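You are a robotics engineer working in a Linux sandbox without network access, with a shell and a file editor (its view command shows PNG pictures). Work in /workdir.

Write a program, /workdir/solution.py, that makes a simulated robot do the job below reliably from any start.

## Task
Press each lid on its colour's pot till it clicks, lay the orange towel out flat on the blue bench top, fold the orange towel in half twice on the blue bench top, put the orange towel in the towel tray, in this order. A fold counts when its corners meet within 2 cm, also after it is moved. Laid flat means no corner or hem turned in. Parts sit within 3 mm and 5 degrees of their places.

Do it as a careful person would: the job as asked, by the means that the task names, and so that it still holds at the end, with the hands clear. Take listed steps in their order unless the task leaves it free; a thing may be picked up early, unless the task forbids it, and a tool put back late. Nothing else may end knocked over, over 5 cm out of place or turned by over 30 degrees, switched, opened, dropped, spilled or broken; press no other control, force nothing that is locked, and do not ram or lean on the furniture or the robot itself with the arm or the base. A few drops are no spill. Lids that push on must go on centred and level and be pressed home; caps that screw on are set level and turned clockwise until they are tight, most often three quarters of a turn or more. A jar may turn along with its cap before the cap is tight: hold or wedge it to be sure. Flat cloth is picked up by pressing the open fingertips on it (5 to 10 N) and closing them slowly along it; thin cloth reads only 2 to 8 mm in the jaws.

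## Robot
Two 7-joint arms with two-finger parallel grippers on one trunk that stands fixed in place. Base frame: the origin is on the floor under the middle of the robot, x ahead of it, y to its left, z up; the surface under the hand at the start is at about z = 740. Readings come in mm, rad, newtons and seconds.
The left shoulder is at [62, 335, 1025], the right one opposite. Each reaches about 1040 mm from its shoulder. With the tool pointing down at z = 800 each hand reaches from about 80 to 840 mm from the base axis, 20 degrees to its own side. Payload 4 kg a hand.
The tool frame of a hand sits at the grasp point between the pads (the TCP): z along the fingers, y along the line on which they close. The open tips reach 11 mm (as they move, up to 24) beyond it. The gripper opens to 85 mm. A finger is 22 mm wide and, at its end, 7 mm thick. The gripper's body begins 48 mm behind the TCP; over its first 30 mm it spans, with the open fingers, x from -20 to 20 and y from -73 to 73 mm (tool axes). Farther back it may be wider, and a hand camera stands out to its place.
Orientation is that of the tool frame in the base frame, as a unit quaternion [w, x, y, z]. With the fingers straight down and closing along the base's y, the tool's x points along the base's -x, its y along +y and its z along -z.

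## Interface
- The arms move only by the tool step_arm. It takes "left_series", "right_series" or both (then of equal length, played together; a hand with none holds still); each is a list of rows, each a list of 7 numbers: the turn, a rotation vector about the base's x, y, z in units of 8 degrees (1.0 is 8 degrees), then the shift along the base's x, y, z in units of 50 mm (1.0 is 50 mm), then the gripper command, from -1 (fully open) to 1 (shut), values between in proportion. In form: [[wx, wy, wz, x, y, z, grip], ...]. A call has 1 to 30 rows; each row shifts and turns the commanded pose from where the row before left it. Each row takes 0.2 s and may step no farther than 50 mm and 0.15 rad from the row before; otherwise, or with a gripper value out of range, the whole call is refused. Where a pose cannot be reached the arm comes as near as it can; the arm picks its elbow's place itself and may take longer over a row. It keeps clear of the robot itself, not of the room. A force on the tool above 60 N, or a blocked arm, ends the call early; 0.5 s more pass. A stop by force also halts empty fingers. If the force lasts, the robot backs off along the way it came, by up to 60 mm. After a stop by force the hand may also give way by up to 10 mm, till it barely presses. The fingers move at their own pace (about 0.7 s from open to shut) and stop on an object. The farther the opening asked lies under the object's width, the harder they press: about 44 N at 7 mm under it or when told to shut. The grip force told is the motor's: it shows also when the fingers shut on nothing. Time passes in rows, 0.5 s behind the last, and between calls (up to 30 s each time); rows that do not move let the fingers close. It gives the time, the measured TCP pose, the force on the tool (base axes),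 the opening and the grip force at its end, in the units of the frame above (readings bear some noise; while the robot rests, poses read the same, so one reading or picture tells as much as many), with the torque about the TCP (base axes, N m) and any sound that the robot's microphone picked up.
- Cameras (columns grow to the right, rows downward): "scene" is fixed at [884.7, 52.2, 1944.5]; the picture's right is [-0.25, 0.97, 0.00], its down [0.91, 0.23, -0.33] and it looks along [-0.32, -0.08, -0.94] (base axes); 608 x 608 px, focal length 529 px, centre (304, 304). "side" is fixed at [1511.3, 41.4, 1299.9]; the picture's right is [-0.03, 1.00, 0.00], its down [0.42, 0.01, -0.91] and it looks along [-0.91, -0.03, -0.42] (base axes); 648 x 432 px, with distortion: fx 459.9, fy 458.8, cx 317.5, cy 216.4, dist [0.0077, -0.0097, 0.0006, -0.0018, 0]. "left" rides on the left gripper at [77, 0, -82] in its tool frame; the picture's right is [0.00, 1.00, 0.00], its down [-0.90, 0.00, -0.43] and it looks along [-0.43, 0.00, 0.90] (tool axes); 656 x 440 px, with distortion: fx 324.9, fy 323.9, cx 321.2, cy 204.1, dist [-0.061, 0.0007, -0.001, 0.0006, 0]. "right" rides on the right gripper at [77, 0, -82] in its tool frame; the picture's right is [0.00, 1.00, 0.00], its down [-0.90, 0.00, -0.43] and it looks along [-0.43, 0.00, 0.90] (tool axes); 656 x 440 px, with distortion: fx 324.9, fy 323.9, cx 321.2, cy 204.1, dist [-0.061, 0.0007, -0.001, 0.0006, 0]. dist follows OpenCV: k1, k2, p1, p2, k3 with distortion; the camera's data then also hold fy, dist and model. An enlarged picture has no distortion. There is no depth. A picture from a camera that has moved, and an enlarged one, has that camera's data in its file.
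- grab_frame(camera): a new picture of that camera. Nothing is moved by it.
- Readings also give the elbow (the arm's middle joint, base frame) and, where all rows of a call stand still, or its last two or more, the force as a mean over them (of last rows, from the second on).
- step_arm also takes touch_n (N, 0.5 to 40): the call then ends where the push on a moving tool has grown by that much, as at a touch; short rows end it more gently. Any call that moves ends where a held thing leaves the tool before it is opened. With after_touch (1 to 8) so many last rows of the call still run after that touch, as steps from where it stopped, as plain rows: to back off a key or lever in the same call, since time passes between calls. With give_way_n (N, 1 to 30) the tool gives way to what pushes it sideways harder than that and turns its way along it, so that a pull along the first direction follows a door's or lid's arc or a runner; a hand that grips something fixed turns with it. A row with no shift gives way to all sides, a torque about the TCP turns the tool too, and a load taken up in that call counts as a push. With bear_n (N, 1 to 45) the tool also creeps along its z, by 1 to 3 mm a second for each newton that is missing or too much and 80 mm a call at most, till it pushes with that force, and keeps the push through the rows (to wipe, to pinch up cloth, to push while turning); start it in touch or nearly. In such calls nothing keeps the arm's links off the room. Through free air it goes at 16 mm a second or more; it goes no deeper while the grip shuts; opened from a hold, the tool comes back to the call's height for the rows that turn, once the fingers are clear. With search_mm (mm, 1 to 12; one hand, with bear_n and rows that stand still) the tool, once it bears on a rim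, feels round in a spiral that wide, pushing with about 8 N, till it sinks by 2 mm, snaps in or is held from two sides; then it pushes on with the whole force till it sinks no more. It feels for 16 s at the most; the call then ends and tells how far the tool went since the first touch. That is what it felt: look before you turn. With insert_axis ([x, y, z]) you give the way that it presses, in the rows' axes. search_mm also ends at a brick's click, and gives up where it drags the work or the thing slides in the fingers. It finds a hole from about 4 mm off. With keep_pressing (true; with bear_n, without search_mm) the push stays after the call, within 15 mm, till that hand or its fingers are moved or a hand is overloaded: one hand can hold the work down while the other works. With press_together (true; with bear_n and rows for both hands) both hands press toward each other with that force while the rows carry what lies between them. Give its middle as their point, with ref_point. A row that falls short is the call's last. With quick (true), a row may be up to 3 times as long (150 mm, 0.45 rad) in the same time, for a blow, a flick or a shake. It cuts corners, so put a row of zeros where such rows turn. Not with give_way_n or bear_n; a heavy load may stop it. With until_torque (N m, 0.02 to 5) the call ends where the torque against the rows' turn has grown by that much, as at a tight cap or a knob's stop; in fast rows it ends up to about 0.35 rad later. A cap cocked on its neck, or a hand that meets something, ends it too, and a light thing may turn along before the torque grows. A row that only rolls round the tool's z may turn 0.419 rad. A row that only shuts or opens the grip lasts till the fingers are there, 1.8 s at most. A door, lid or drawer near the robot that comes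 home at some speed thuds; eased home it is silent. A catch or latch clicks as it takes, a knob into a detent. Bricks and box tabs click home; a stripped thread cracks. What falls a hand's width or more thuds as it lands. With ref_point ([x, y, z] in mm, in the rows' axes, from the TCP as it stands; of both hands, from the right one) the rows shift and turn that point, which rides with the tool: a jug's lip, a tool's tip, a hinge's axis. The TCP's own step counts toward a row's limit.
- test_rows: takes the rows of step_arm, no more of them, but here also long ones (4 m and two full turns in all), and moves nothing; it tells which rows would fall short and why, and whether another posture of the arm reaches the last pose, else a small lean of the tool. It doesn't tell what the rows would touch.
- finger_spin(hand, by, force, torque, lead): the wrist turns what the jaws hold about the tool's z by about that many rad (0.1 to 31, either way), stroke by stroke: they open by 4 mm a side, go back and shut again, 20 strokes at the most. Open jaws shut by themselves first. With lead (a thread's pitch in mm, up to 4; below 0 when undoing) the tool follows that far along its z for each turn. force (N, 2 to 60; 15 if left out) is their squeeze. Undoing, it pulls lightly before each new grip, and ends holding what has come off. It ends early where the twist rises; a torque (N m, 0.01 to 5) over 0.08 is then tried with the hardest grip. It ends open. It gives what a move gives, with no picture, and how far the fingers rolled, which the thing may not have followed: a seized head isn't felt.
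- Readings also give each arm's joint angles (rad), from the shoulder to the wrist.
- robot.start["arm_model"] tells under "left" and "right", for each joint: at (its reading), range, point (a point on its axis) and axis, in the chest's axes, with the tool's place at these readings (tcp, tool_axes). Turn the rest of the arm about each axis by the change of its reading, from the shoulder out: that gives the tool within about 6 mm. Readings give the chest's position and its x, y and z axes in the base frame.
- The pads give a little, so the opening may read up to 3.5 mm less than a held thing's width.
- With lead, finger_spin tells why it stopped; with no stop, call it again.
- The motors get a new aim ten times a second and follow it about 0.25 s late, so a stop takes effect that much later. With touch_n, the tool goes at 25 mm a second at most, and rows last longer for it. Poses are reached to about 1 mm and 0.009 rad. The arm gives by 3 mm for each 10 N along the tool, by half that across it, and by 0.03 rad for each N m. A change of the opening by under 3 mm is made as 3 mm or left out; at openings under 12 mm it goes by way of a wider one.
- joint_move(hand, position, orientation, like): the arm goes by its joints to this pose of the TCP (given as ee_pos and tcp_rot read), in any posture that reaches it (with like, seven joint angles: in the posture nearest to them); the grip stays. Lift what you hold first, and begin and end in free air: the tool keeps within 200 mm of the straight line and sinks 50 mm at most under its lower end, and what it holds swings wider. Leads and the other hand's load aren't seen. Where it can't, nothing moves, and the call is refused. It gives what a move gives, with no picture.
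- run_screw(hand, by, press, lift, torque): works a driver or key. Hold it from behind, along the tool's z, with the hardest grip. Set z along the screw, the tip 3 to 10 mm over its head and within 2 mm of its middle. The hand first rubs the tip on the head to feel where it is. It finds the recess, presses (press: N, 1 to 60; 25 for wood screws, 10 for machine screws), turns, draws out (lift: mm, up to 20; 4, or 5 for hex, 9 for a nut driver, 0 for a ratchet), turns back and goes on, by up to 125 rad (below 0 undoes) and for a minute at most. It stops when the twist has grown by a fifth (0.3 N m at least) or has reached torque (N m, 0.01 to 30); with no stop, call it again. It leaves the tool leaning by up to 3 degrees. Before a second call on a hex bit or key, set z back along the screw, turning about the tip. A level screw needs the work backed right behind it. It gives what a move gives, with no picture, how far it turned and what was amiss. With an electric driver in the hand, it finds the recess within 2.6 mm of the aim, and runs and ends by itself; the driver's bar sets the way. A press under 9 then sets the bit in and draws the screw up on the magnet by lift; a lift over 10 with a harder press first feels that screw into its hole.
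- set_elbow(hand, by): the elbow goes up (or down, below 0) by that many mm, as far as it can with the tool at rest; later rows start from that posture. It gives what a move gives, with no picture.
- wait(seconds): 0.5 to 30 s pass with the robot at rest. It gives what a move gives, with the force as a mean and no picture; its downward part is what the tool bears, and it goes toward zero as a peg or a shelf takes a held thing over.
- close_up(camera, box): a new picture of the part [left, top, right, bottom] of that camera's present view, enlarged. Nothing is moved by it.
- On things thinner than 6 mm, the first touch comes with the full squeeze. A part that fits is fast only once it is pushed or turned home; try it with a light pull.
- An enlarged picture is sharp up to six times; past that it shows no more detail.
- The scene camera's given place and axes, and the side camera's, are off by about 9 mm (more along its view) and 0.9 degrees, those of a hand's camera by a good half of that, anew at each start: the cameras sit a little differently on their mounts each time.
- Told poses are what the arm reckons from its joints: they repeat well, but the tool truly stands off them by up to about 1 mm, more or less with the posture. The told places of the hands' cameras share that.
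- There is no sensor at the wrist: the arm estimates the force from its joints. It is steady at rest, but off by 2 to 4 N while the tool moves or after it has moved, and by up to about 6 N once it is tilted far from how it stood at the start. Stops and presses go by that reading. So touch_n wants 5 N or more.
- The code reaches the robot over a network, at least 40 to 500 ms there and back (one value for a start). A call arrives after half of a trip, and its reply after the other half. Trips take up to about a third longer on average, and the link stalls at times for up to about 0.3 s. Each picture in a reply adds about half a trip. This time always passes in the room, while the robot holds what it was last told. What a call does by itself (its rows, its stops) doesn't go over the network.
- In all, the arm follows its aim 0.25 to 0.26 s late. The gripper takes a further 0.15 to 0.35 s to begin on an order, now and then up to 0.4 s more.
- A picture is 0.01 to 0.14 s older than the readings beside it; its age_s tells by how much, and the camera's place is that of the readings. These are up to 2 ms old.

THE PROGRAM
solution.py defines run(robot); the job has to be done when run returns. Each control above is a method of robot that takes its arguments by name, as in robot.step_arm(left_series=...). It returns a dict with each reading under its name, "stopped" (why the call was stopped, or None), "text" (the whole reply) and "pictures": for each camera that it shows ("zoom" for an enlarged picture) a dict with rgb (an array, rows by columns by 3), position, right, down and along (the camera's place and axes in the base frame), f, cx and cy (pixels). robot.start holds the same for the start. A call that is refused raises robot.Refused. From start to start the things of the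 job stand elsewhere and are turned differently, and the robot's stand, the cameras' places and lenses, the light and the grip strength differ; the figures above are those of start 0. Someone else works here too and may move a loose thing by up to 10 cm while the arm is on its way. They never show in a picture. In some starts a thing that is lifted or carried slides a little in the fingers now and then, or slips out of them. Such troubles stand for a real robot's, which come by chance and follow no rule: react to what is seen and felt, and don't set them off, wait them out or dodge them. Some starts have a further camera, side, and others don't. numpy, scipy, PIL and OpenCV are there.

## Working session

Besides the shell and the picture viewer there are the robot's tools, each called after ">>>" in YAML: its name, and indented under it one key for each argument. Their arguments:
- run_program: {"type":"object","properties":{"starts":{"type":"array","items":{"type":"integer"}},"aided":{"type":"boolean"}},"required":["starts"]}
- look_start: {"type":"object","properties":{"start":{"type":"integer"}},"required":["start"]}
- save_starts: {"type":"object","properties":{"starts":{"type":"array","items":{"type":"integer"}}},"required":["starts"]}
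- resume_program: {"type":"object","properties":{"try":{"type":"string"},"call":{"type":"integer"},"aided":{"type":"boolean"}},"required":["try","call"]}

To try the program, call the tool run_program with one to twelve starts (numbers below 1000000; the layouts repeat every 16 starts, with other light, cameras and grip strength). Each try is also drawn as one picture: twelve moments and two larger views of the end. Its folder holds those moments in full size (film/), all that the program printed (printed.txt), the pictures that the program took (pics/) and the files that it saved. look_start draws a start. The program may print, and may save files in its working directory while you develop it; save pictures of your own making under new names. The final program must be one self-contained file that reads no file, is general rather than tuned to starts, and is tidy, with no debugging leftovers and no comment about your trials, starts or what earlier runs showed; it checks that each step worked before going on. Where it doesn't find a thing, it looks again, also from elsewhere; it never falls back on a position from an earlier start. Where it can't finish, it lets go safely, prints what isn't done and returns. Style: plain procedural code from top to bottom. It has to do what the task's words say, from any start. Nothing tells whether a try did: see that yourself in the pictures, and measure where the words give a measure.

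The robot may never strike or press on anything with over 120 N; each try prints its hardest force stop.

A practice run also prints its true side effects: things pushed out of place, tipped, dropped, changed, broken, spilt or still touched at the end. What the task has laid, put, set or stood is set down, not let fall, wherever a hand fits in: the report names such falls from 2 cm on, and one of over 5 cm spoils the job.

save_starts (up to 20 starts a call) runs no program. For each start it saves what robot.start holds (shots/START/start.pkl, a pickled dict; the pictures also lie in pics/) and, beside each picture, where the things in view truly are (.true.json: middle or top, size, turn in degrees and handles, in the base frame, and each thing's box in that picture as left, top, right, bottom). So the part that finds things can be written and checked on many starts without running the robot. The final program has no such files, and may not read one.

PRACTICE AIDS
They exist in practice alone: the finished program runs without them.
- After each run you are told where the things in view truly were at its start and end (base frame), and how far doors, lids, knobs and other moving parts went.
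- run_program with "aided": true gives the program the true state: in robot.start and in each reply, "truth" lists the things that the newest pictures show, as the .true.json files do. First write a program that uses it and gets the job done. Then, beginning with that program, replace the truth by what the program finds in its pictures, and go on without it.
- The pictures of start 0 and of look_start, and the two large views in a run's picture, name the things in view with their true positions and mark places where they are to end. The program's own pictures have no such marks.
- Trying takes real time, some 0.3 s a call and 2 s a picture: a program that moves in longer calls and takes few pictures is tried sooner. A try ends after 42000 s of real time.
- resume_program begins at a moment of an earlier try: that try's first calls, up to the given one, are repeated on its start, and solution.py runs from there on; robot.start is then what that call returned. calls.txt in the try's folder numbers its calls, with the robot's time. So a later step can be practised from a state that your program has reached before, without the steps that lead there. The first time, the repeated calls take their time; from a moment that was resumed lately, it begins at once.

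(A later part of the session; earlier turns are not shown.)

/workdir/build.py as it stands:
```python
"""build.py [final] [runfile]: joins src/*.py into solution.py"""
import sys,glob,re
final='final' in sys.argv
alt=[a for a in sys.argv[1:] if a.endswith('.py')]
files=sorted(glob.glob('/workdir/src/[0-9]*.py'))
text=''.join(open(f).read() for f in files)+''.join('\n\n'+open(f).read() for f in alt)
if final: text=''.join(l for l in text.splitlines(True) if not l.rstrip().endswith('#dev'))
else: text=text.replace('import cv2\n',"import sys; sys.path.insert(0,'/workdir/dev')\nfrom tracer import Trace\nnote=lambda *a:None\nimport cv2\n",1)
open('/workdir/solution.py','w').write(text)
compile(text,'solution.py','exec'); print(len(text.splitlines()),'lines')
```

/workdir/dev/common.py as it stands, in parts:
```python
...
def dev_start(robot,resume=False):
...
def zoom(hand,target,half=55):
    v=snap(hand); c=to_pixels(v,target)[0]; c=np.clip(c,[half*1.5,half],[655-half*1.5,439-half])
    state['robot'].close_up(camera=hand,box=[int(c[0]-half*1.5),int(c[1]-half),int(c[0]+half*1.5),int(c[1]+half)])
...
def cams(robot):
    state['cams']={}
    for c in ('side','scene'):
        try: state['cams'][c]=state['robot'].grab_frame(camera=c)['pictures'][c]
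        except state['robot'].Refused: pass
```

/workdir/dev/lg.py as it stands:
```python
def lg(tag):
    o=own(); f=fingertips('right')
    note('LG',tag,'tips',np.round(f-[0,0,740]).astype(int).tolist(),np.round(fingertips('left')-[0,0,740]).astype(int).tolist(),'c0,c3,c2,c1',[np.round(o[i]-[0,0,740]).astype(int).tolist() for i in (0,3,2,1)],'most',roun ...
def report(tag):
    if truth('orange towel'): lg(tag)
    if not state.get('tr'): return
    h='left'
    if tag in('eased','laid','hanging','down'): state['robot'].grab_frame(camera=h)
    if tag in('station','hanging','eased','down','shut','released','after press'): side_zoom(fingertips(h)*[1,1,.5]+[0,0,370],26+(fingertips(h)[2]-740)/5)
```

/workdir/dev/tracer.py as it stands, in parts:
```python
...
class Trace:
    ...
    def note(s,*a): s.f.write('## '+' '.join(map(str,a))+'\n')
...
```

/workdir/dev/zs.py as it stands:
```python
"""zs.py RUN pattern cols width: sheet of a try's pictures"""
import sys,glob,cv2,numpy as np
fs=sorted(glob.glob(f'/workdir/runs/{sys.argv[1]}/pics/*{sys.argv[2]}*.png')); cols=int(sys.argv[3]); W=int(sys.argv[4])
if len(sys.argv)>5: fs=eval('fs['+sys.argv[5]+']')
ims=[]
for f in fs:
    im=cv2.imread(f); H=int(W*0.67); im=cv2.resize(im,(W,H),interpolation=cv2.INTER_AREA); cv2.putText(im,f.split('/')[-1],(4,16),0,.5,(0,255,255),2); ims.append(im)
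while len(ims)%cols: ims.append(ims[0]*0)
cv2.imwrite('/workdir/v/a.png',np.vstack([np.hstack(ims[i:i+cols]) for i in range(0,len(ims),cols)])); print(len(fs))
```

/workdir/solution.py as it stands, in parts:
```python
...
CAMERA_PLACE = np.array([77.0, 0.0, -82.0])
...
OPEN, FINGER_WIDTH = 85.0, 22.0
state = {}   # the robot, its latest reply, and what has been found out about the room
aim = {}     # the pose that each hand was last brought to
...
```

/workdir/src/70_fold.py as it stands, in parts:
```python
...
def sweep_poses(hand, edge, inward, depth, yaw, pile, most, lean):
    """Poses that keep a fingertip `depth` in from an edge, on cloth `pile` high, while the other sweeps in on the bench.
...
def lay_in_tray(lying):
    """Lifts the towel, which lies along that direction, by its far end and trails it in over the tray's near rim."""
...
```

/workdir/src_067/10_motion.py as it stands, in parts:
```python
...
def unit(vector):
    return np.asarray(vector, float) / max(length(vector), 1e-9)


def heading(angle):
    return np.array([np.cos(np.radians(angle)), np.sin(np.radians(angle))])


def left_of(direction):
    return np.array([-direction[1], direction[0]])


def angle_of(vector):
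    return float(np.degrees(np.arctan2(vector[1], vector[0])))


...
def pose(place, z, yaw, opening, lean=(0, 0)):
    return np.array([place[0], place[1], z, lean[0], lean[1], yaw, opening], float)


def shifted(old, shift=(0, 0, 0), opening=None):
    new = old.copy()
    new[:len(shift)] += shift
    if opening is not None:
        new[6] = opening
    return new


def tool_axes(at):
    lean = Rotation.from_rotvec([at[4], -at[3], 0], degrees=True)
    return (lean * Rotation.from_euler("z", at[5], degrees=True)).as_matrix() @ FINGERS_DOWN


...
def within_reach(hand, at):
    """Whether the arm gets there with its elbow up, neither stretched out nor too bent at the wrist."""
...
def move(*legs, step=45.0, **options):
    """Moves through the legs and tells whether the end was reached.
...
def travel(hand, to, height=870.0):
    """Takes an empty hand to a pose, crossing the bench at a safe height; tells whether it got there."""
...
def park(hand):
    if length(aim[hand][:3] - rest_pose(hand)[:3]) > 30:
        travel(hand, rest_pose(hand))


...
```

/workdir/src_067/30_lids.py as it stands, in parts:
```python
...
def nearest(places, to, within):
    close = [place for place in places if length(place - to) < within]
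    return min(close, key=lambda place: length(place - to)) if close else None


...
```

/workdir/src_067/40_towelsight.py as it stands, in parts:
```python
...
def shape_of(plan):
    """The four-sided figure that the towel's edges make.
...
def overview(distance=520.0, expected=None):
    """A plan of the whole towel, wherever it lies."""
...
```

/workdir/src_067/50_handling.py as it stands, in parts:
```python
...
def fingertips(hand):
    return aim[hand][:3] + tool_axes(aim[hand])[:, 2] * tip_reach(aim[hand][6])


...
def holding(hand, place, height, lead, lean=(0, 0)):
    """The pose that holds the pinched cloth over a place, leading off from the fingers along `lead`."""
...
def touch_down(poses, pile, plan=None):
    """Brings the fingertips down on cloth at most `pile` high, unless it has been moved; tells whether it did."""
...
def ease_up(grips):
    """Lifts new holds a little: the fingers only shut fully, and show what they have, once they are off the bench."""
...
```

```bash
cd /workdir; grep "## " runs/072_start105/trace.txt | cut -c1-230; python3 dev/zs.py 072_start105 "" 5 384 "8:"
```

```text
## shape [464. -88.] -90 [292.1 208. ] [3.4 0.4] [1.5 0.2 3.  6.5] 1.3
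## undisturbed [np.float64(1.0), np.float64(0.98)]
## LG down tips [374, -227, 1] [566, -211, 4] c0,c3,c2,c1 [[364, -238, 1], [362, -230, 3], [361, 62, 3], [362, 56, 1]] most 300 top 12.0 [(38.5, 0.1), (47.9, 0.0)] leans [0. 3.] [ -6. -15.]
## LG shut tips [376, -205, 1] [548, -210, 4] c0,c3,c2,c1 [[367, -208, 1], [364, -208, 5], [362, 56, 3], [362, 52, 1]] most 264 top 20.0 [(2.5, 31.7), (8.3, 13.6)] leans [-0.  8.] [ -6. -15.]
## slack [('right', 8.3, 12.9)]
## pinched right [ 375. -204.] w 7.2 g 20.0 lean 8 twist 180
## pinched left [ 547. -208.] w 2.5 g 31.8 lean 17 twist -80
## LG eased tips [375, -204, 11] [546, -210, 12] c0,c3,c2,c1 [[367, -206, 10], [364, -207, 15], [364, 57, 3], [365, 53, 1]] most 264 top 28.0 [(2.5, 31.8), (7.2, 20.0)] leans [-0.  8.] [ -7. -15.]
## LG hanging tips [374, -220, 287] [544, -227, 258] c0,c3,c2,c1 [[367, -222, 283], [363, -223, 286], [361, -210, 23], [360, -219, 21]] most 265 top 305.0 [(2.5, 31.3), (7.2, 20.8)] leans [22. -1.] [ 10. -12.]
## LG station tips [376, -8, 174] [547, -15, 142] c0,c3,c2,c1 [[367, -9, 172], [365, -9, 176], [371, -129, 1], [379, -137, 3]] most 216 top 191.0 [(2.5, 31.7), (4.3, 31.8)] leans [12. -0.] [-0.  0.]
## corner [ 375. -138.] 8.4 [0.15 0.39 0.68 0.   0.   0.  ]
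## LG station tips [377, -50, 84] [547, -31, 61] c0,c3,c2,c1 [[369, -52, 82], [366, -53, 87], [371, -133, 1], [380, -141, 3]] most 122 top 101.0 [(2.5, 31.9), (4.3, 32.3)] leans [12.  1.] [0. 0.]
## corner [339.  15.] -86.4 [0.52 0.59 0.23 0.   0.   0.  ]
## corner [ 376. -143.] 11.0 [0.15 0.42 0.73 0.   0.   0.  ]
## LG laid tips [385, -113, 13] [554, -86, 10] c0,c3,c2,c1 [[377, -115, 11], [375, -116, 16], [374, -143, 1], [383, -151, 4]] most 38 top 30.0 [(2.5, 32.6), (4.3, 31.7)] leans [12.  2.] [-0. -0.]
## LG released tips [387, -132, 53] [589, -79, 70] c0,c3,c2,c1 [[380, -139, 4], [377, -137, 7], [372, -145, 1], [381, -153, 2]] most 17 top 22.0 [(30.2, 0.1), (40.3, 0.1)] leans [12.  2.] [-0. -0.]
## LG before press tips [387, -132, 53] [589, -79, 70] c0,c3,c2,c1 [[380, -139, 4], [377, -137, 7], [372, -145, 1], [381, -153, 2]] most 17 top 22.0 [(30.2, 0.1), (40.3, 0.1)] leans [12.  2.] [-0. -0.]
## LG pressed tips [390, -145, 9] [589, -79, 70] c0,c3,c2,c1 [[382, -148, 3], [379, -147, 4], [372, -145, 1], [381, -153, 1]] most 12 top 22.0 [(30.2, 0.0), (40.3, 0.0)] leans [12.  2.] [-0. -0.]
## LG after press tips [390, -146, 53] [589, -79, 70] c0,c3,c2,c1 [[382, -146, 4], [379, -145, 5], [372, -145, 1], [381, -153, 1]] most 12 top 22.0 [(30.2, 0.1), (40.3, 0.1)] leans [12.  2.] [-0. -0.]
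## LG overview tips [393, -553, 248] [466, 23, 283] c0,c3,c2,c1 [[382, -146, 4], [379, -145, 5], [372, -145, 1], [381, -153, 1]] most 12 top 22.0 [(85.3, 0.0), (85.3, 0.2)] leans [ 0. -0.] [ -0. -23.]
## STAGE fold2
## tray [592. 329.] -5 [301. 240.]
## shape [461. -61.] 12 [206.  142.9] [15.4  4.3] [0.2 1.1 6.7 0.6] 1.6
## undisturbed [np.float64(0.958)]
## LG down tips [393, -553, 248] [553, -41, 1] c0,c3,c2,c1 [[382, -146, 4], [379, -145, 5], [372, -145, 1], [381, -153, 1]] most 12 top 22.0 [(50.0, 1.2), (85.3, 0.0)] leans [ 0. -0.] [-4. -1.]
## LG shut tips [393, -553, 248] [531, -49, 3] c0,c3,c2,c1 [[380, -143, 4], [377, -142, 5], [370, -142, 1], [379, -150, 1]] most 12 top 36.0 [(4.7, 19.7), (85.3, 0.1)] leans [ 0. -0.] [-5. -1.]
## pinched left [529. -46.] w 3.6 g 32.0 lean 6 twist 90
## LG eased tips [393, -553, 248] [529, -46, 11] c0,c3,c2,c1 [[380, -142, 4], [377, -141, 5], [370, -141, 1], [379, -149, 1]] most 12 top 48.0 [(3.6, 32.0), (85.3, 0.0)] leans [ 0. -0.] [-6. -1.]
## LG hanging tips [393, -553, 248] [421, -70, 250] c0,c3,c2,c1 [[423, -89, 67], [420, -86, 67], [424, -67, 45], [425, -92, 60]] most 31 top 278.0 [(3.6, 31.6), (85.3, 0.0)] leans [ 0. -0.] [0. 0.]
## LG station tips [393, -553, 248] [388, 345, 198] c0,c3,c2,c1 [[384, 326, 15], [382, 330, 14], [403, 348, 1], [385, 324, 8]] most 32 top 227.0 [(3.6, 31.6), (85.3, 0.0)] leans [ 0. -0.] [-0. -0.]
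## LG station tips [393, -553, 248] [463, 339, 190] c0,c3,c2,c1 [[431, 322, 8], [428, 326, 8], [417, 345, 1], [432, 320, 1]] most 29 top 218.0 [(3.6, 32.4), (85.3, 0.0)] leans [ 0. -0.] [0. 0.]
## LG station tips [393, -553, 248] [532, 334, 150] c0,c3,c2,c1 [[416, 318, 16], [413, 322, 18], [404, 341, 1], [415, 315, 11]] most 30 top 179.0 [(3.6, 31.8), (85.3, 0.2)] leans [ 0. -0.] [0. 0.]
## LG station tips [393, -553, 248] [601, 328, 85] c0,c3,c2,c1 [[458, 300, 7], [455, 302, 9], [445, 323, 20], [453, 299, 5]] most 29 top 114.0 [(3.6, 31.9), (85.3, 0.1)] leans [ 0. -0.] [-0.  0.]
## LG station tips [393, -553, 248] [664, 322, 14] c0,c3,c2,c1 [[482, 302, 7], [479, 305, 9], [461, 327, 5], [476, 301, 5]] most 33 top 43.0 [(3.6, 32.3), (85.3, 0.1)] leans [ 0. -0.] [0. 0.]
## LG laid tips [393, -553, 248] [664, 322, 14] c0,c3,c2,c1 [[482, 302, 7], [479, 305, 9], [461, 327, 5], [476, 301, 5]] most 33 top 43.0 [(3.6, 32.3), (85.3, 0.1)] leans [ 0. -0.] [0. 0.]
## LG released tips [393, -553, 248] [683, 322, 55] c0,c3,c2,c1 [[483, 302, 7], [481, 305, 9], [461, 327, 5], [477, 301, 5]] most 33 top 33.0 [(39.6, 0.1), (85.3, 0.1)] leans [ 0. -0.] [-0. -0.]
## LG before press tips [393, -553, 248] [683, 322, 55] c0,c3,c2,c1 [[483, 302, 7], [481, 305, 9], [461, 327, 5], [477, 301, 5]] most 33 top 33.0 [(39.6, 0.1), (85.3, 0.1)] leans [ 0. -0.] [-0. -0.]
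## LG pressed tips [393, -553, 248] [696, 320, 11] c0,c3,c2,c1 [[483, 302, 7], [481, 305, 9], [461, 327, 5], [477, 301, 5]] most 33 top 25.0 [(39.6, 0.0), (85.3, 0.2)] leans [ 0. -0.] [-0. -0.]
## LG after press tips [393, -553, 248] [697, 320, 55] c0,c3,c2,c1 [[483, 302, 7], [481, 305, 9], [461, 327, 5], [477, 301, 5]] most 33 top 26.0 [(39.6, 0.0), (85.3, 0.0)] leans [ 0. -0.] [-0. -0.]
## LG overview tips [393, -553, 248] [591, 403, 284] c0,c3,c2,c1 [[483, 302, 7], [481, 305, 9], [461, 327, 5], [477, 301, 5]] most 33 top 26.0 [(85.3, 0.0), (85.3, 0.0)] leans [ 0. -0.] [  0. -23.]
## shape [589. 346.] -17 [221.8 144.1] [19.6 16.2] [ 4.9  0.4 21.7  5.7] 1.8
## LOST [' "solution.py", line 1694, in run\n    plan=fold_again(plan); note(\'STAGE fold2\'); state[\'tr\']=1; put_in_tray(plan); note(\'STAGE tray\')\n                                                               ~~~~~~~~~~~^^^
19
```

View /workdir/v/a.png

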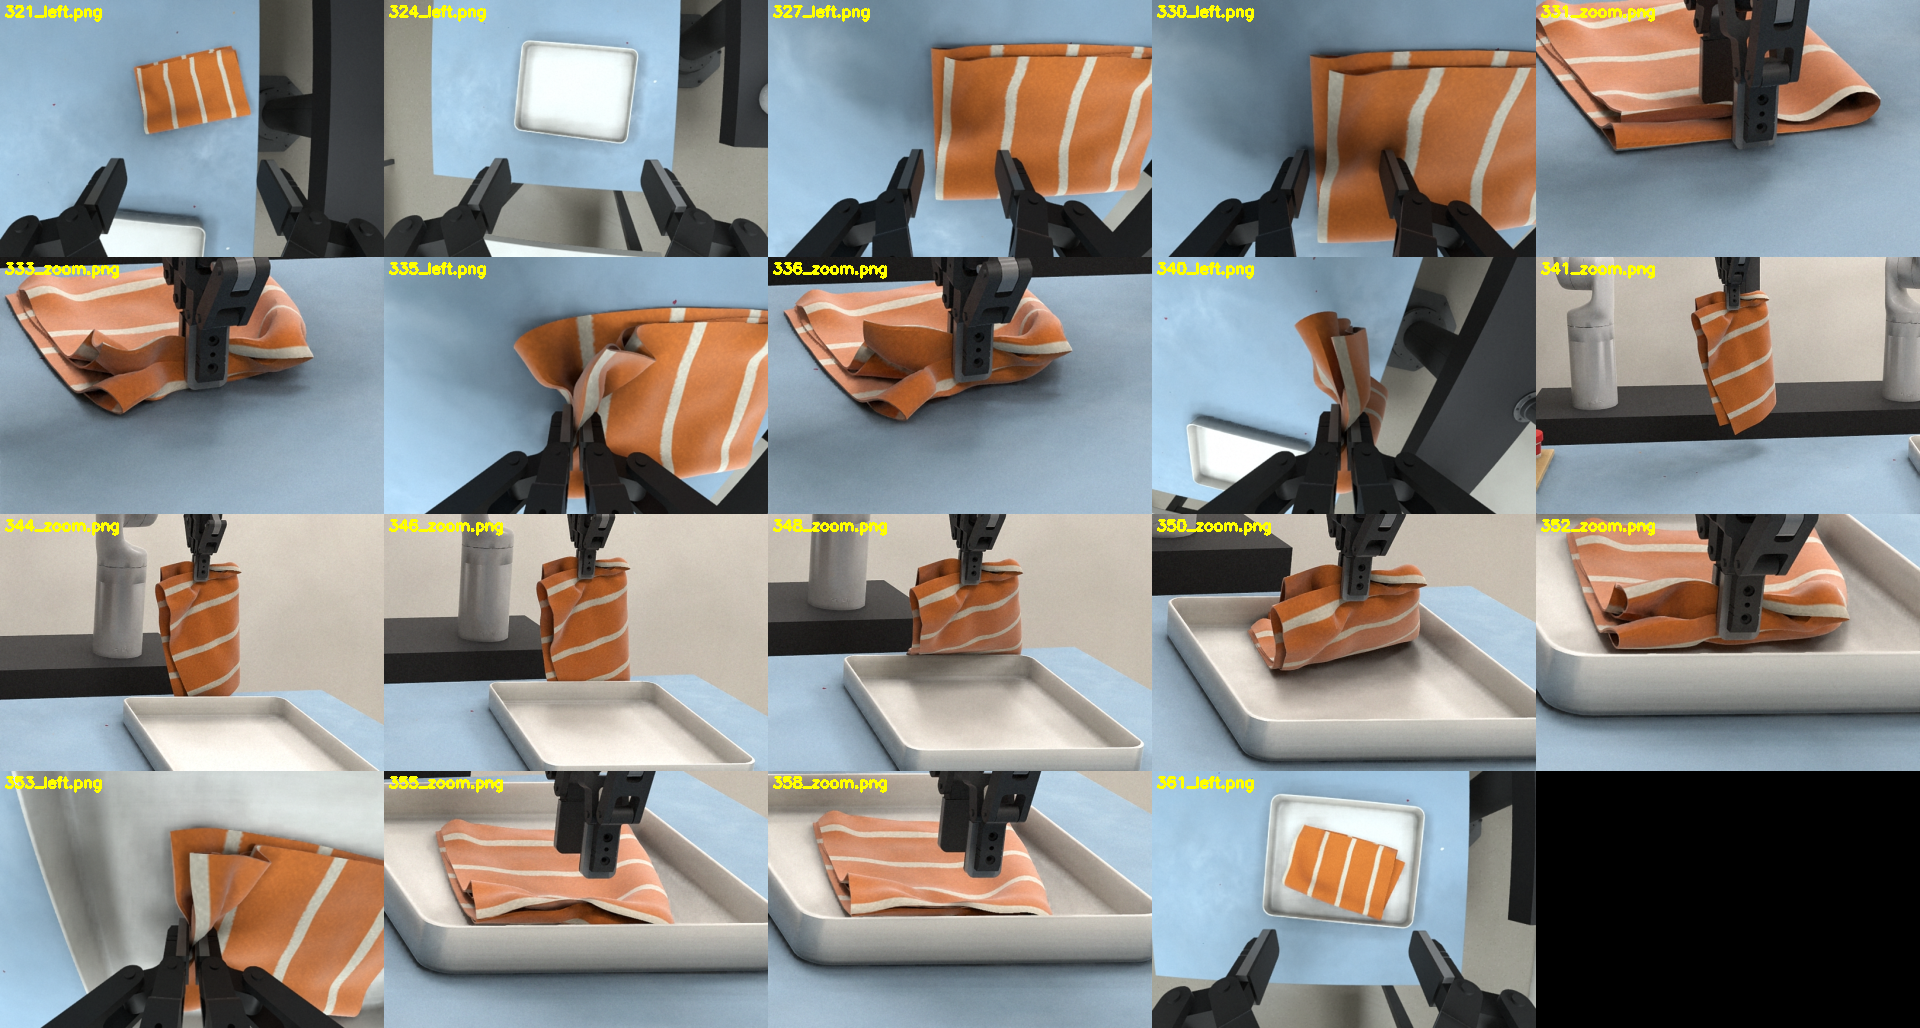

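```bash
cd /workdir; sed -n '276,296p' runs/072_start105/calls.txt | cut -c1-100; grep -n "def slant_pose" -A6 dev/common.py | head -3
cat > dev/exp32.py <<'EOF'
def run(robot):
    dev_start(robot,True); state['near']=321.; state['middle']=-86.5; cams(robot); state['tr']=0
    plan=overview(400,np.array([461.,-61])); shape=shape_of(plan); along=shape['along']; across=left_of(along)
    loose=nearest(shape['corners'],shape['centre']+100*along-70*across,200)
    edge=loose+24*across; target=np.array([*(loose-14*along),748.])
    out=angle_of(across); at=pose((0,0),0,out+180,OPEN,(23+52)*heading(out))
    at=pose((0,0),0,out+180,OPEN,50*heading(out)); at[:3]=target-tool_axes(at)@(CAMERA_PLACE+215*unit([0.12,0,1]))
    note('cam',np.round(at),within_reach('right',at),np.round(at[:3]+tool_axes(at)@CAMERA_PLACE))
    travel('right',at)
    track=sweep_poses('left',edge,-along,31,angle_of(along)+270 if 0 else angle_of(along)+90,4,6,np.zeros(2))
    touch_down({'left':track[0]},12); lg('down'); zoom('right',target,42)
    dz=aim['left'][2]-track[0][2]
    for part in (track[1:4],track[4:5],track[5:6],track[6:7],track[7:]):
        move({'rows':1},*[{'left':shifted(p,[0,0,dz])} for p in part],bear_n=8); lg('closing'); zoom('right',target,42)
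    ease_up({'left':(edge,None,-along)}); lg('eased'); zoom('right',target,42)
    start=fingertips('left')[:2]
    move({'left':holding('left',start-8*along,45,-along)},step=12); lg('up'); zoom('right',target+[-15,0,20],60)
    park('right'); state['tr']=1
    lay_in_tray(along); shape_of(overview(400,state['tray'][0]))
EOF
python3 build.py dev/common.py dev/lg.py dev/exp32.py
```

```text
276 471.6 s step_arm
277 477.7 s step_arm
278 478.5 s step_arm
279 478.6 s grab_frame
280 482.0 s step_arm
281 483.6 s step_arm
282 483.6 s grab_frame
283 487.3 s step_arm
284 488.1 s step_arm
285 488.2 s grab_frame
286 489.3 s step_arm
287 490.7 s step_arm
288 490.8 s grab_frame
289 490.9 s close_up
290 494.1 s step_arm
291 494.2 s close_up
292 496.1 s step_arm
293 496.2 s grab_frame
294 496.3 s close_up
295 497.4 s step_arm
296 500.1 s step_arm
31:def slant_pose(hand,target,distance,extra,turn=0):
32-    out=bearing(hand,target)+turn; at=pose((0,0),0,out+180,OPEN,(23+extra)*heading(out))
33-    at[:3]=target-tool_axes(at)@(CAMERA_PLACE+distance*SIGHT_LINE); return at
1708 lines
```

```bash
cd /workdir && ls && ls src dev | head -100 && wc -l src/*.py && cat build.py
```

```text
build.py
dev
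pics
runs
shots
solution.py
src
src_028
src_037
src_038
src_052
src_056
src_064
src_067
src_old1
start0
v
dev:
70_twohandB.txt
__pycache__
brief.py
calib.pkl
calib.py
calib2.py
common.py
crop.py
dry.py
exp1.py
exp10.py
exp11.py
exp12.py
exp13.py
exp14.py
exp15.py
exp16.py
exp17.py
exp18.py
exp19.py
exp2.py
exp20.py
exp21.py
exp22.py
exp23.py
exp24.py
exp25.py
exp26.py
exp27.py
exp28.py
exp29.py
exp3.py
exp30.py
exp31.py
exp32.py
exp4.py
exp5.py
exp6.py
exp7.py
exp8.py
exp9.py
expA.py
grips.py
latch.py
layouts.py
lg.py
lib.py
lidstat.py
mounts.pkl
ov.py
pinches.py
pk.py
prof.py
pstat.py
reach.py
shapetest.py
sheet.py
show.py
story.py
tracer.py
traytest.py
tri.py
tri2.py
viz.py
who.py
zoom.py
zs.py

src:
10_motion.py
20_seeing.py
30_lids.py
35_bench.py
40_towelsight.py
50_handling.py
60_spread.py
70_fold.py
90_run.py
  228 src/10_motion.py
   76 src/20_seeing.py
  273 src/30_lids.py
  110 src/35_bench.py
  187 src/40_towelsight.py
  291 src/50_handling.py
  222 src/60_spread.py
  212 src/70_fold.py
   24 src/90_run.py
 1623 total
"""build.py [final] [runfile]: joins src/*.py into solution.py"""
import sys,glob,re
final='final' in sys.argv
alt=[a for a in sys.argv[1:] if a.endswith('.py')]
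files=sorted(glob.glob('/workdir/src/[0-9]*.py'))
text=''.join(open(f).read() for f in files)+''.join('\n\n'+open(f).read() for f in alt)
if final: text=''.join(l for l in text.splitlines(True) if not l.rstrip().endswith('#dev'))
else: text=text.replace('import cv2\n',"import sys; sys.path.insert(0,'/workdir/dev')\nfrom tracer import Trace\nnote=lambda *a:None\nimport cv2\n",1)
open('/workdir/solution.py','w').write(text)
compile(text,'solution.py','exec'); print(len(text.splitlines()),'lines')
```

```bash
cd /workdir && cat src/10_motion.py src/50_handling.py
```

```text
"""Caps the four paint pots, then spreads the towel, folds it twice and lays it in the tray.

Lengths are in mm and angles in degrees, in the base frame. A pose of a hand is an array of seven:
the place of its TCP (3), the lean of its fingers toward x and y (2), its yaw and its opening.
"""
import cv2
import numpy as np
from scipy.optimize import least_squares
from scipy.spatial.transform import Rotation

HANDS = ("left", "right")
SIDE = {"left": 1, "right": -1}
OTHER = {"left": "right", "right": "left"}
SHOULDER = {"left": np.array([62.0, 335.0, 1025.0]), "right": np.array([62.0, -335.0, 1025.0])}
UPPER_ARM, FOREARM, HAND_LENGTH = 421.0, 314.0, 310.0
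FINGERS_DOWN = np.diag([-1.0, 1.0, -1.0])
CAMERA_PLACE = np.array([77.0, 0.0, -82.0])
SIGHT_LINE = np.array([-0.391, 0.0, 0.921])   # through a hand camera's picture, a little above its middle
UP = np.array([0.0, 0.0, 1.0])
BENCH = 740.0
OPEN, FINGER_WIDTH = 85.0, 22.0

state = {}   # the robot, its latest reply, and what has been found out about the room
aim = {}     # the pose that each hand was last brought to
mount = {}   # how each hand camera sits off its told place: a shift and a turn in tool axes


class Trouble(Exception):
    """The job cannot go on."""


# ---------------------------------------------------------------- geometry

def length(vector):
    return float(np.linalg.norm(vector))


def unit(vector):
    return np.asarray(vector, float) / max(length(vector), 1e-9)


def heading(angle):
    return np.array([np.cos(np.radians(angle)), np.sin(np.radians(angle))])


def left_of(direction):
    return np.array([-direction[1], direction[0]])


def angle_of(vector):
    return float(np.degrees(np.arctan2(vector[1], vector[0])))


def wrap(angle, period=360):
    return (angle + period / 2) % period - period / 2


def bearing(hand, place):
    """The direction from the hand's shoulder to a place."""
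    return angle_of(np.asarray(place)[:2] - SHOULDER[hand][:2])


def pose(place, z, yaw, opening, lean=(0, 0)):
    return np.array([place[0], place[1], z, lean[0], lean[1], yaw, opening], float)


def shifted(old, shift=(0, 0, 0), opening=None):
    new = old.copy()
    new[:len(shift)] += shift
    if opening is not None:
        new[6] = opening
    return new


def tool_axes(at):
    lean = Rotation.from_rotvec([at[4], -at[3], 0], degrees=True)
    return (lean * Rotation.from_euler("z", at[5], degrees=True)).as_matrix() @ FINGERS_DOWN


def tip_reach(opening):
    """How far the fingertips stand beyond the TCP."""
    return np.sqrt(57.15 ** 2 - (opening / 2 - 6) ** 2) - 32.85


def within_reach(hand, at):
    """Whether the arm gets there with its elbow up, neither stretched out nor too bent at the wrist."""
    fingers = tool_axes(at)[:, 2]
    wrist = at[:3] - HAND_LENGTH * fingers - SHOULDER[hand]
    far = length(wrist)
    if not 260 < far < 712:
        return False
    bend = np.arccos((FOREARM ** 2 + far ** 2 - UPPER_ARM ** 2) / (2 * FOREARM * far))
    rise = np.arctan2(wrist[2], length(wrist[:2])) - bend
    forearm = np.append(unit(wrist[:2]) * np.cos(rise), np.sin(rise))
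    return forearm @ fingers > np.cos(np.radians(103))


def leant_out(hand, at):
    """The pose with its fingers leant away from the shoulder, or toward it, as far as reaching it takes."""
    outward = heading(bearing(hand, at))
    for lean in sorted(range(-30, 80, 2), key=abs):
        new = shifted(at, [0, 0, 0, *(lean * outward)])
        if within_reach(hand, new):
            return new
    return at


# ---------------------------------------------------------------- motion

def reading(hand, name):
    return np.array(state["reply"][hand + "_" + name], float)


def measured_axes(hand):
    return Rotation.from_quat(np.roll(reading(hand, "tcp_rot"), -1)).as_matrix()


def adopt_measured_pose(hand):
    axes = measured_axes(hand)
    lean = unit(axes[:2, 2]) * np.degrees(np.arccos(np.clip(-axes[2, 2], -1, 1)))
    upright = Rotation.from_rotvec([-lean[1], lean[0], 0], degrees=True).as_matrix() @ axes
    yaw = aim[hand][5] + wrap(angle_of(-upright[:, 0]) - aim[hand][5])
    aim[hand] = np.array([*reading(hand, "ee_pos"), *lean, yaw, aim[hand][6]])


def row_between(old, new):
    turn = Rotation.from_matrix(tool_axes(new) @ tool_axes(old).T).as_rotvec(degrees=True)
    grip = np.clip(1 - 2 * new[6] / OPEN, -1, 1)
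    return [round(float(value), 6) for value in (*(turn / 8), *((new[:3] - old[:3]) / 50), grip)]


def move(*legs, step=45.0, **options):
    """Moves through the legs and tells whether the end was reached.

    A leg is a dict of poses by hand. It may also set its own "step" a row, or its least number of "rows".
    """
    hands = [hand for hand in HANDS if any(hand in leg for leg in legs)]
    track = [{hand: aim[hand] for hand in hands}]
    for leg in legs:
        start = track[-1]
        change = {hand: leg.get(hand, start[hand]) - start[hand] for hand in hands}
        rows = max(max(length(way[:3]) / leg.get("step", step), (length(way[3:5]) + abs(way[5])) / 8)
                   for way in change.values())
        rows = max(leg.get("rows", 1), int(np.ceil(rows - 1e-6)))
        for row in range(1, rows + 1):
            track.append({hand: shifted(start[hand], way[:6] * row / rows, start[hand][6] + way[6])
                          for hand, way in change.items()})
    state["told"] = ""
    for first in range(0, len(track) - 1, 30):
        part = track[first:first + 31]
        series = {hand + "_series": [row_between(old[hand], new[hand]) for old, new in zip(part, part[1:])]
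                  for hand in hands}
        state["reply"] = state["robot"].step_arm(**series, **options)
        state["told"] += state["reply"]["text"]
        aim.update(part[-1])
        cut_short = bool(state["reply"]["stopped"]) or "out of reach" in state["reply"]["text"]
        if cut_short:
            break
    for hand in hands:
        adopt_measured_pose(hand)
    return not cut_short


def set_opening(hands, opening):
    move({hand: shifted(aim[hand], opening=opening) for hand in hands})


def swing_to(hand, at):
    """Goes to a pose in free air by the joints, which also brings the elbow up."""
    posture = [-np.radians(bearing(hand, at)), 0.45, 0.0, 1.5, 0.0, 1.2, 0.0]
    orientation = np.roll(Rotation.from_matrix(tool_axes(at)).as_quat(), 1)
    try:
        state["reply"] = state["robot"].joint_move(
            hand=hand, position=at[:3].tolist(), orientation=orientation.tolist(), like=posture)
    except state["robot"].Refused:
        return False
    aim[hand] = shifted(at, opening=aim[hand][6])
    adopt_measured_pose(hand)
    return length(aim[hand][:3] - at[:3]) < 10


def raise_elbow(hand):
    try:
        state["reply"] = state["robot"].set_elbow(hand=hand, by=200)
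    except state["robot"].Refused:
        pass


def travel(hand, to, height=870.0):
    """Takes an empty hand to a pose, crossing the bench at a safe height; tells whether it got there."""
    def raised(at):
        return leant_out(hand, shifted(at, [0, 0, max(0.0, height - at[2])]))

    def cross():
        return move(*[{hand: raised(at)} for at in (aim[hand], to) if at[2] < height - 1], {hand: to})

    if cross():
        return True
    for arm in HANDS:
        raise_elbow(arm)
    if cross():
        return True
    move({hand: shifted(aim[hand], [0, 0, max(0.0, 930 - aim[hand][2])])})
    above = raised(shifted(to, [0, 0, max(0.0, 930 - to[2])]))
    return swing_to(hand, above) and move({hand: to})


def rest_pose(hand):
    place = SHOULDER[hand][:2] + [330, SIDE[hand] * 220]
    return pose(place, 1000, bearing(hand, place) + 180, OPEN)


def park(hand):
    if length(aim[hand][:3] - rest_pose(hand)[:3]) > 30:
        travel(hand, rest_pose(hand))


def take_over(robot):
    """Starts both arms off from their resting places with the elbows up."""
    state.clear()
    state.update(robot=robot, reply=robot.start, told="", twist={})
    for hand in HANDS:
        aim[hand] = pose((0, 0), 0, 180, OPEN)
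        mount[hand] = np.zeros(6)
        adopt_measured_pose(hand)
    for hand in HANDS:
        if not swing_to(hand, rest_pose(hand)):
            park(hand)


# ---------------------------------------------------------------- handling the towel
#
# A grip is a place, the direction along which the fingers close there, and the direction in which the cloth is to
# lead off toward the other hand. Cloth buckles best along its weave, so the fingers close along an edge if one shows.

PINCH_OPENING = 40.0
NIP_OPENING = 24.0   # takes up only the top one of several layers
EASING = 14.0        # how far a new pinch is lifted before its thickness is read
FIRM_GRIP = 17.0     # newtons
HEM_INSET, SIDE_INSET = 28.0, 18.0   # how far in from the hem and from the side a corner is pinched


class Lost(Exception):
    """The towel is not held, or does not lie, as it should."""


def thickness(hand):
    return float(reading(hand, "gripper_width"))


def has_cloth(hand):
    return aim[hand][6] == 0 and thickness(hand) >= 0.8


def fingertips(hand):
    return aim[hand][:3] + tool_axes(aim[hand])[:, 2] * tip_reach(aim[hand][6])


def tips_pose(place, height, yaw, opening, lean):
    """The pose that has its fingertips over a place, their lowest edge that high above the bench."""
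    at = pose(place, BENCH + height + 11 * np.sin(np.radians(length(lean))), yaw, opening, lean)
    return shifted(at, -tool_axes(at)[:, 2] * tip_reach(opening))


def level_pose(hand, place, height, yaw, opening, lean=(0, 0)):
    """A pose with both fingertips equally high, as near that yaw and lean as the reach allows."""
    outward = bearing(hand, place)
    askew = wrap(yaw - outward, 180)
    for swivel in range(0, 91, 10):
        eased = np.sign(askew) * min(swivel, abs(askew))
        way = heading(outward + askew - eased)
        for tilt in sorted(range(-24, 25 + swivel // 3, 2), key=lambda tilt: abs(tilt - way @ lean)):
            at = tips_pose(place, height, yaw - eased, opening, tilt * way)
            if within_reach(hand, at) and within_reach(hand, shifted(at, [0, 0, 45])):
                return at
    raise Lost


def holding(hand, place, height, lead, lean=(0, 0)):
    """The pose that holds the pinched cloth over a place, leading off from the fingers along `lead`."""
    outward = bearing(hand, place)
    yaw = outward + 180 + np.clip(wrap(angle_of(lead) - state["twist"][hand] - outward - 180), -140, 140)
    for tilt in sorted(range(-30, 82, 2), key=abs):
        at = tips_pose(place, height, yaw, 0, lean + tilt * heading(outward))
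        if within_reach(hand, at):
            break
    return at


def kept_apart(places, pose_for, least_lean=0):
    """Poses over a place for each hand, leant apart as far as wrists and cameras need; a far hand leans least."""
    for lean in np.arange(least_lean, 32, 2):
        toward = {hand: unit(places.get(OTHER[hand], place) - place) for hand, place in places.items()}
        poses = {hand: pose_for(hand, lean * min(1, 1 + way[0]) * way) for hand, way in toward.items()}
        wrists = [at[:3] - HAND_LENGTH * tool_axes(at)[:, 2] for at in poses.values()]
        cameras = [at[:3] + tool_axes(at) @ CAMERA_PLACE for at in poses.values()]
        if len(poses) == 1 or (length(wrists[0] - wrists[1]) > 240 and length(cameras[0] - cameras[1]) > 110):
            break
    return poses


def both_holding(middle, height, span, line=90.0, trail=0.0):
    """Both hands either side of a place, `line` pointing from the right one to the left one.

    The right hand's fingers lean by `trail` to the left of that line.
    """
    places = {hand: middle + SIDE[hand] * heading(line) * span / 2 for hand in HANDS}
    leans = {"left": 0, "right": trail * heading(line + 90)}
    return kept_apart(places, lambda hand, lean: holding(
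        hand, places[hand], height, -SIDE[hand] * heading(line), lean + leans[hand]))


def pinch_yaw(hand, place, closing, lead):
    """Of the two yaws that close the fingers along a direction, the one that leaves the wrist room to turn."""
    wanted = angle_of(lead) + 180 + 45 * SIDE[hand]
    middle = bearing(hand, place) + 180
    turn = wrap(wanted + wrap(angle_of(closing) + 90 - wanted, 180) - middle)
    return middle + (turn if abs(turn) <= 118 else wrap(turn + 180))


def pressing_poses(grips, opening, least_lean=0):
    """The poses that put the fingertips on the bench at these grips."""
    def pressing(hand, lean):
        return level_pose(hand, grips[hand][0], -2, pinch_yaw(hand, *grips[hand]), opening, lean)

    return kept_apart({hand: grip[0] for hand, grip in grips.items()}, pressing, least_lean)


def hover(poses, plan):
    """Brings the hands over these poses; tells whether the towel still lies as in the plan, if there is one."""
    if not all(travel(hand, shifted(at, [0, 0, 45]), height=at[2] + 90) for hand, at in poses.items()):
        raise Lost
    return plan is None or undisturbed(plan, poses)


def touch_down(poses, pile, plan=None):
    """Brings the fingertips down on cloth at most `pile` high, unless it has been moved; tells whether it did."""
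    if not hover(poses, plan):
        return False
    move({hand: shifted(at, [0, 0, pile + 6]) for hand, at in poses.items()}, step=20)
    move(poses, step=5, touch_n=6)
    return True


def finger_rows(hands, opening, pace, drift=None):
    """Legs that open or shut the fingers by `pace` a row, their tips level; each hand shifts by its drift meanwhile."""
    before = max(aim[hand][6] for hand in hands)
    legs = []
    for part in np.linspace(0, 1, round(abs(opening - before) / pace) + 1)[1:]:
        width = before + part * (opening - before)
        sink = tip_reach(before) - tip_reach(width)
        # Rows that also shift a little do not wait for the fingers, which then move evenly.
        legs.append({hand: shifted(aim[hand], sink * tool_axes(aim[hand])[:, 2]
                                   + part * (drift or {}).get(hand, np.array([0.5, 0, 0])), width) for hand in hands})
    return legs


def work_fingers(hands, opening, force, drift=None):
    """Opens or shuts the fingers slowly while they press on the cloth."""
    move({"rows": 2}, *finger_rows(hands, opening, 5, drift), bear_n=force)


def tighten(hands):
    """Jaws that have come to rest on cloth without squeezing it do so once they are slackened and shut again."""
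    for _ in range(3):
        slack = [hand for hand in hands if thickness(hand) > 1 and reading(hand, "grasp_force") < FIRM_GRIP]
        if slack:
            note('slack', [(hand, thickness(hand), float(reading(hand, 'grasp_force'))) for hand in slack])  #dev
            move(*[{"rows": rows, **{hand: shifted(aim[hand], [0, 0, rise], part * (thickness(hand) + 3)) for hand in slack}}
                   for rise, part, rows in ((-8, 0, 2), (-9, 1, 2), (-8, 0, 4), (0, 0, 2))])


def ease_up(grips):
    """Lifts new holds a little: the fingers only shut fully, and show what they have, once they are off the bench."""
    halfway, lifted = ({hand: shifted(aim[hand], [0, 0, part * EASING]) for hand in grips} for part in (0.5, 1))
    move(halfway, {"rows": 1}, lifted, {"rows": 1}, step=EASING / 4)
    tighten(grips)
    for hand, (place, closing, lead) in grips.items():
        state["twist"][hand] = angle_of(lead) - aim[hand][5]
        note('pinched', hand, np.round(place), 'w', thickness(hand), 'g', reading(hand, 'grasp_force'), 'lean', round(length(aim[hand][3:5])), 'twist', round(wrap(state['twist'][hand])))  #dev


def ease_down(hands):
    move({hand: shifted(aim[hand], [0, 0, -EASING]) for hand in hands}, step=EASING / 4)


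def withdraw(hands):
    move({hand: shifted(aim[hand], -50 * tool_axes(aim[hand])[:, 2]) for hand in hands}, step=17)


def let_go(hands, opening=50.0):
    set_opening(hands, opening)
    withdraw(hands)


def undo_pinch(hands, opening):
    """Presses the pinched cloth on the bench again, and spreads it with the opening fingers."""
    ease_down(hands)
    work_fingers(hands, opening, 6)
    withdraw(hands)


def pinch(grips, pile, plan=None, opening=PINCH_OPENING, only=HANDS, least_lean=0):
    """Presses the open fingertips on the cloth and closes them along it; tells whether each hand holds a fold."""
    poses = {hand: at for hand, at in pressing_poses(grips, opening, least_lean).items() if hand in only}
    if not touch_down(poses, pile, plan):
        return False
    work_fingers(poses, 0, 9)
    ease_up({hand: grips[hand] for hand in poses})
    if all(thickness(hand) > 1 for hand in poses):
        return True
    undo_pinch(poses, opening)
    return False


def smooth_out(strokes, pile):
    """Sets two fingertips down at a place and spreads them: one holds the cloth, the other wipes it outward."""
    grips = {hand: (place + 6 * outward, outward, -outward) for hand, (place, outward) in strokes.items()}
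    poses = pressing_poses(grips, 12)
    closing = {hand: heading(at[5] + 90) for hand, at in poses.items()}
    outward = {hand: way * np.sign(way @ strokes[hand][1]) for hand, way in closing.items()}
    touch_down({hand: shifted(at, [0, 0, 0, *(2 * outward[hand])]) for hand, at in poses.items()}, pile)
    work_fingers(strokes, 70, 7, {hand: np.append(29 * way, 0) for hand, way in outward.items()})
    withdraw(strokes)
    report('smoothed')  #dev


def fingers_fit(place, closing):
    reach = PINCH_OPENING / 2 + 14
    return all(room_at(point) > 3 for point in patch(place, closing, (-reach, 0, reach), left_of(closing), (-13, 13)))


def corner_grip(corner, deep=False):
    """A grip at a point of the outline where the fingers have room, or None."""
    tip, hem, side, inward = (corner[part] for part in ("tip", "hem", "side", "inward"))
    grips = [(tip + depth * inward, heading(angle_of(inward) + turn), inward)
             for depth in (32, 44, 56) for turn in (0, 30, -30, 60, -60)]
    if corner["woven"] and deep:
        grips.insert(0, (tip + 60 * inward, side, inward))
    elif corner["woven"]:
        grips[:0] = [(tip + (SIDE_INSET + more) * hem + (HEM_INSET + further) * side, side, hem)
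                     for more, further in ((0, 0), (12, 0), (0, 12))]
    return next((grip for grip in grips if fingers_fit(*grip[:2])), None)


def take_corner(hand, corner, deep=False, first_opening=PINCH_OPENING):
    """Looks closely at a point of the outline and pinches it up; gives it as seen then, or None."""
    expected = corner["tip"]
    for opening in (first_opening, PINCH_OPENING):
        grip = corner_grip(corner, deep)
        if grip is None:
            return None
        turn = wrap(pinch_yaw(hand, *grip) - bearing(hand, grip[0]) - 180)
        plan = plan_of(look(hand, corner["tip"] + 10 * corner["inward"], BENCH, 250, np.clip(turn, -90, 90)))
        close = [seen for seen in corners_of(plan) if length(seen["tip"] - expected) < 45]
        note('examine', hand, np.round(corner['tip']), [(np.round(c['tip']), c['flaws']) for c in close])  #dev
        if close and close[0]["flaw"] < max(1, corner["flaw"]):
            corner = close[0]
        elif close:
            corner = dict(corner, tip=nearest([seen["tip"] for seen in close], expected, 45))
        grip = corner_grip(corner, deep)
        if grip is None or not share(plan, "cloth", grip[0]):
            return None
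        if pinch({hand: grip}, 14.0 if corner["flaw"] < 1 else 30.0, opening=opening):
            return corner
    return None


def carry(*legs, step=40.0):
    """Moves hands that hold the towel, and makes sure that they still do."""
    arrived = move(*legs, step=step)
    if not arrived or not all(has_cloth(hand) for hand in HANDS if any(hand in leg for leg in legs)):
        raise Lost


def held_line():
    """Middle, span and direction of the line from the right hand's fingertips to the left one's."""
    left, right = fingertips("left")[:2], fingertips("right")[:2]
    return (left + right) / 2, length(left - right), angle_of(left - right)


def hoist(to, height, span, line):
    """Lifts the towel with both hands till it hangs free, then takes it over a place."""
    middle, _, start = held_line()
    turn = wrap(line - start)
    carry({hand: leant_out(hand, shifted(aim[hand], [0, 0, 20])) for hand in HANDS}, step=10)
    carry(*[both_holding(middle + part ** 2 * (to - middle), 20 + min(1, 1.6 * part) * (height - 20), span,
                         start + part * turn) for part in np.linspace(0, 1, 9)[1:]], step=32)


def tauten(middle, height, most):
    """Draws the hands apart till the cloth between them pulls; gives a span that keeps it nearly taut."""
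    taut = not move(both_holding(middle, height, most), step=2.5, touch_n=8)
    span = held_line()[1] - 7 * taut
    note('taut', taut, round(span), reading('left', 'ft_force'), reading('right', 'ft_force'))  #dev
    return span


def laying_path(end, direction, hanging, last_height=5.0):
    """Places and heights for a hold that lets hanging cloth touch down trailing, and lays it out up to `end`."""
    stations = [(1.25 * hanging + 70, hanging + 7), (hanging + 10, hanging - 18), (hanging - 40, hanging - 38),
                (40, 28), (0, last_height)]
    return [(end - way * direction, height) for way, height in stations]


def put_down():
    """Lowers whatever the hands still hold onto the free strip of bench and lets go of it."""
    holders = [hand for hand in HANDS if has_cloth(hand)]
    if len(holders) == 2:
        move(both_holding(strip_place(330), 330, min(held_line()[1], 240)))
    for hand in HANDS:
        if hand not in holders[:1] and length(aim[hand][:3] - rest_pose(hand)[:3]) > 30:
            let_go([hand])
            park(hand)
    for hand in holders[:1]:
        lead = (0, -SIDE[hand])
        move({hand: leant_out(hand, shifted(aim[hand], [0, 0, max(0.0, 930 - aim[hand][2])]))},
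             {hand: holding(hand, strip_place(400), 420, lead)}, {hand: holding(hand, strip_place(130), 20, lead), "step": 30})
        let_go([hand])
```

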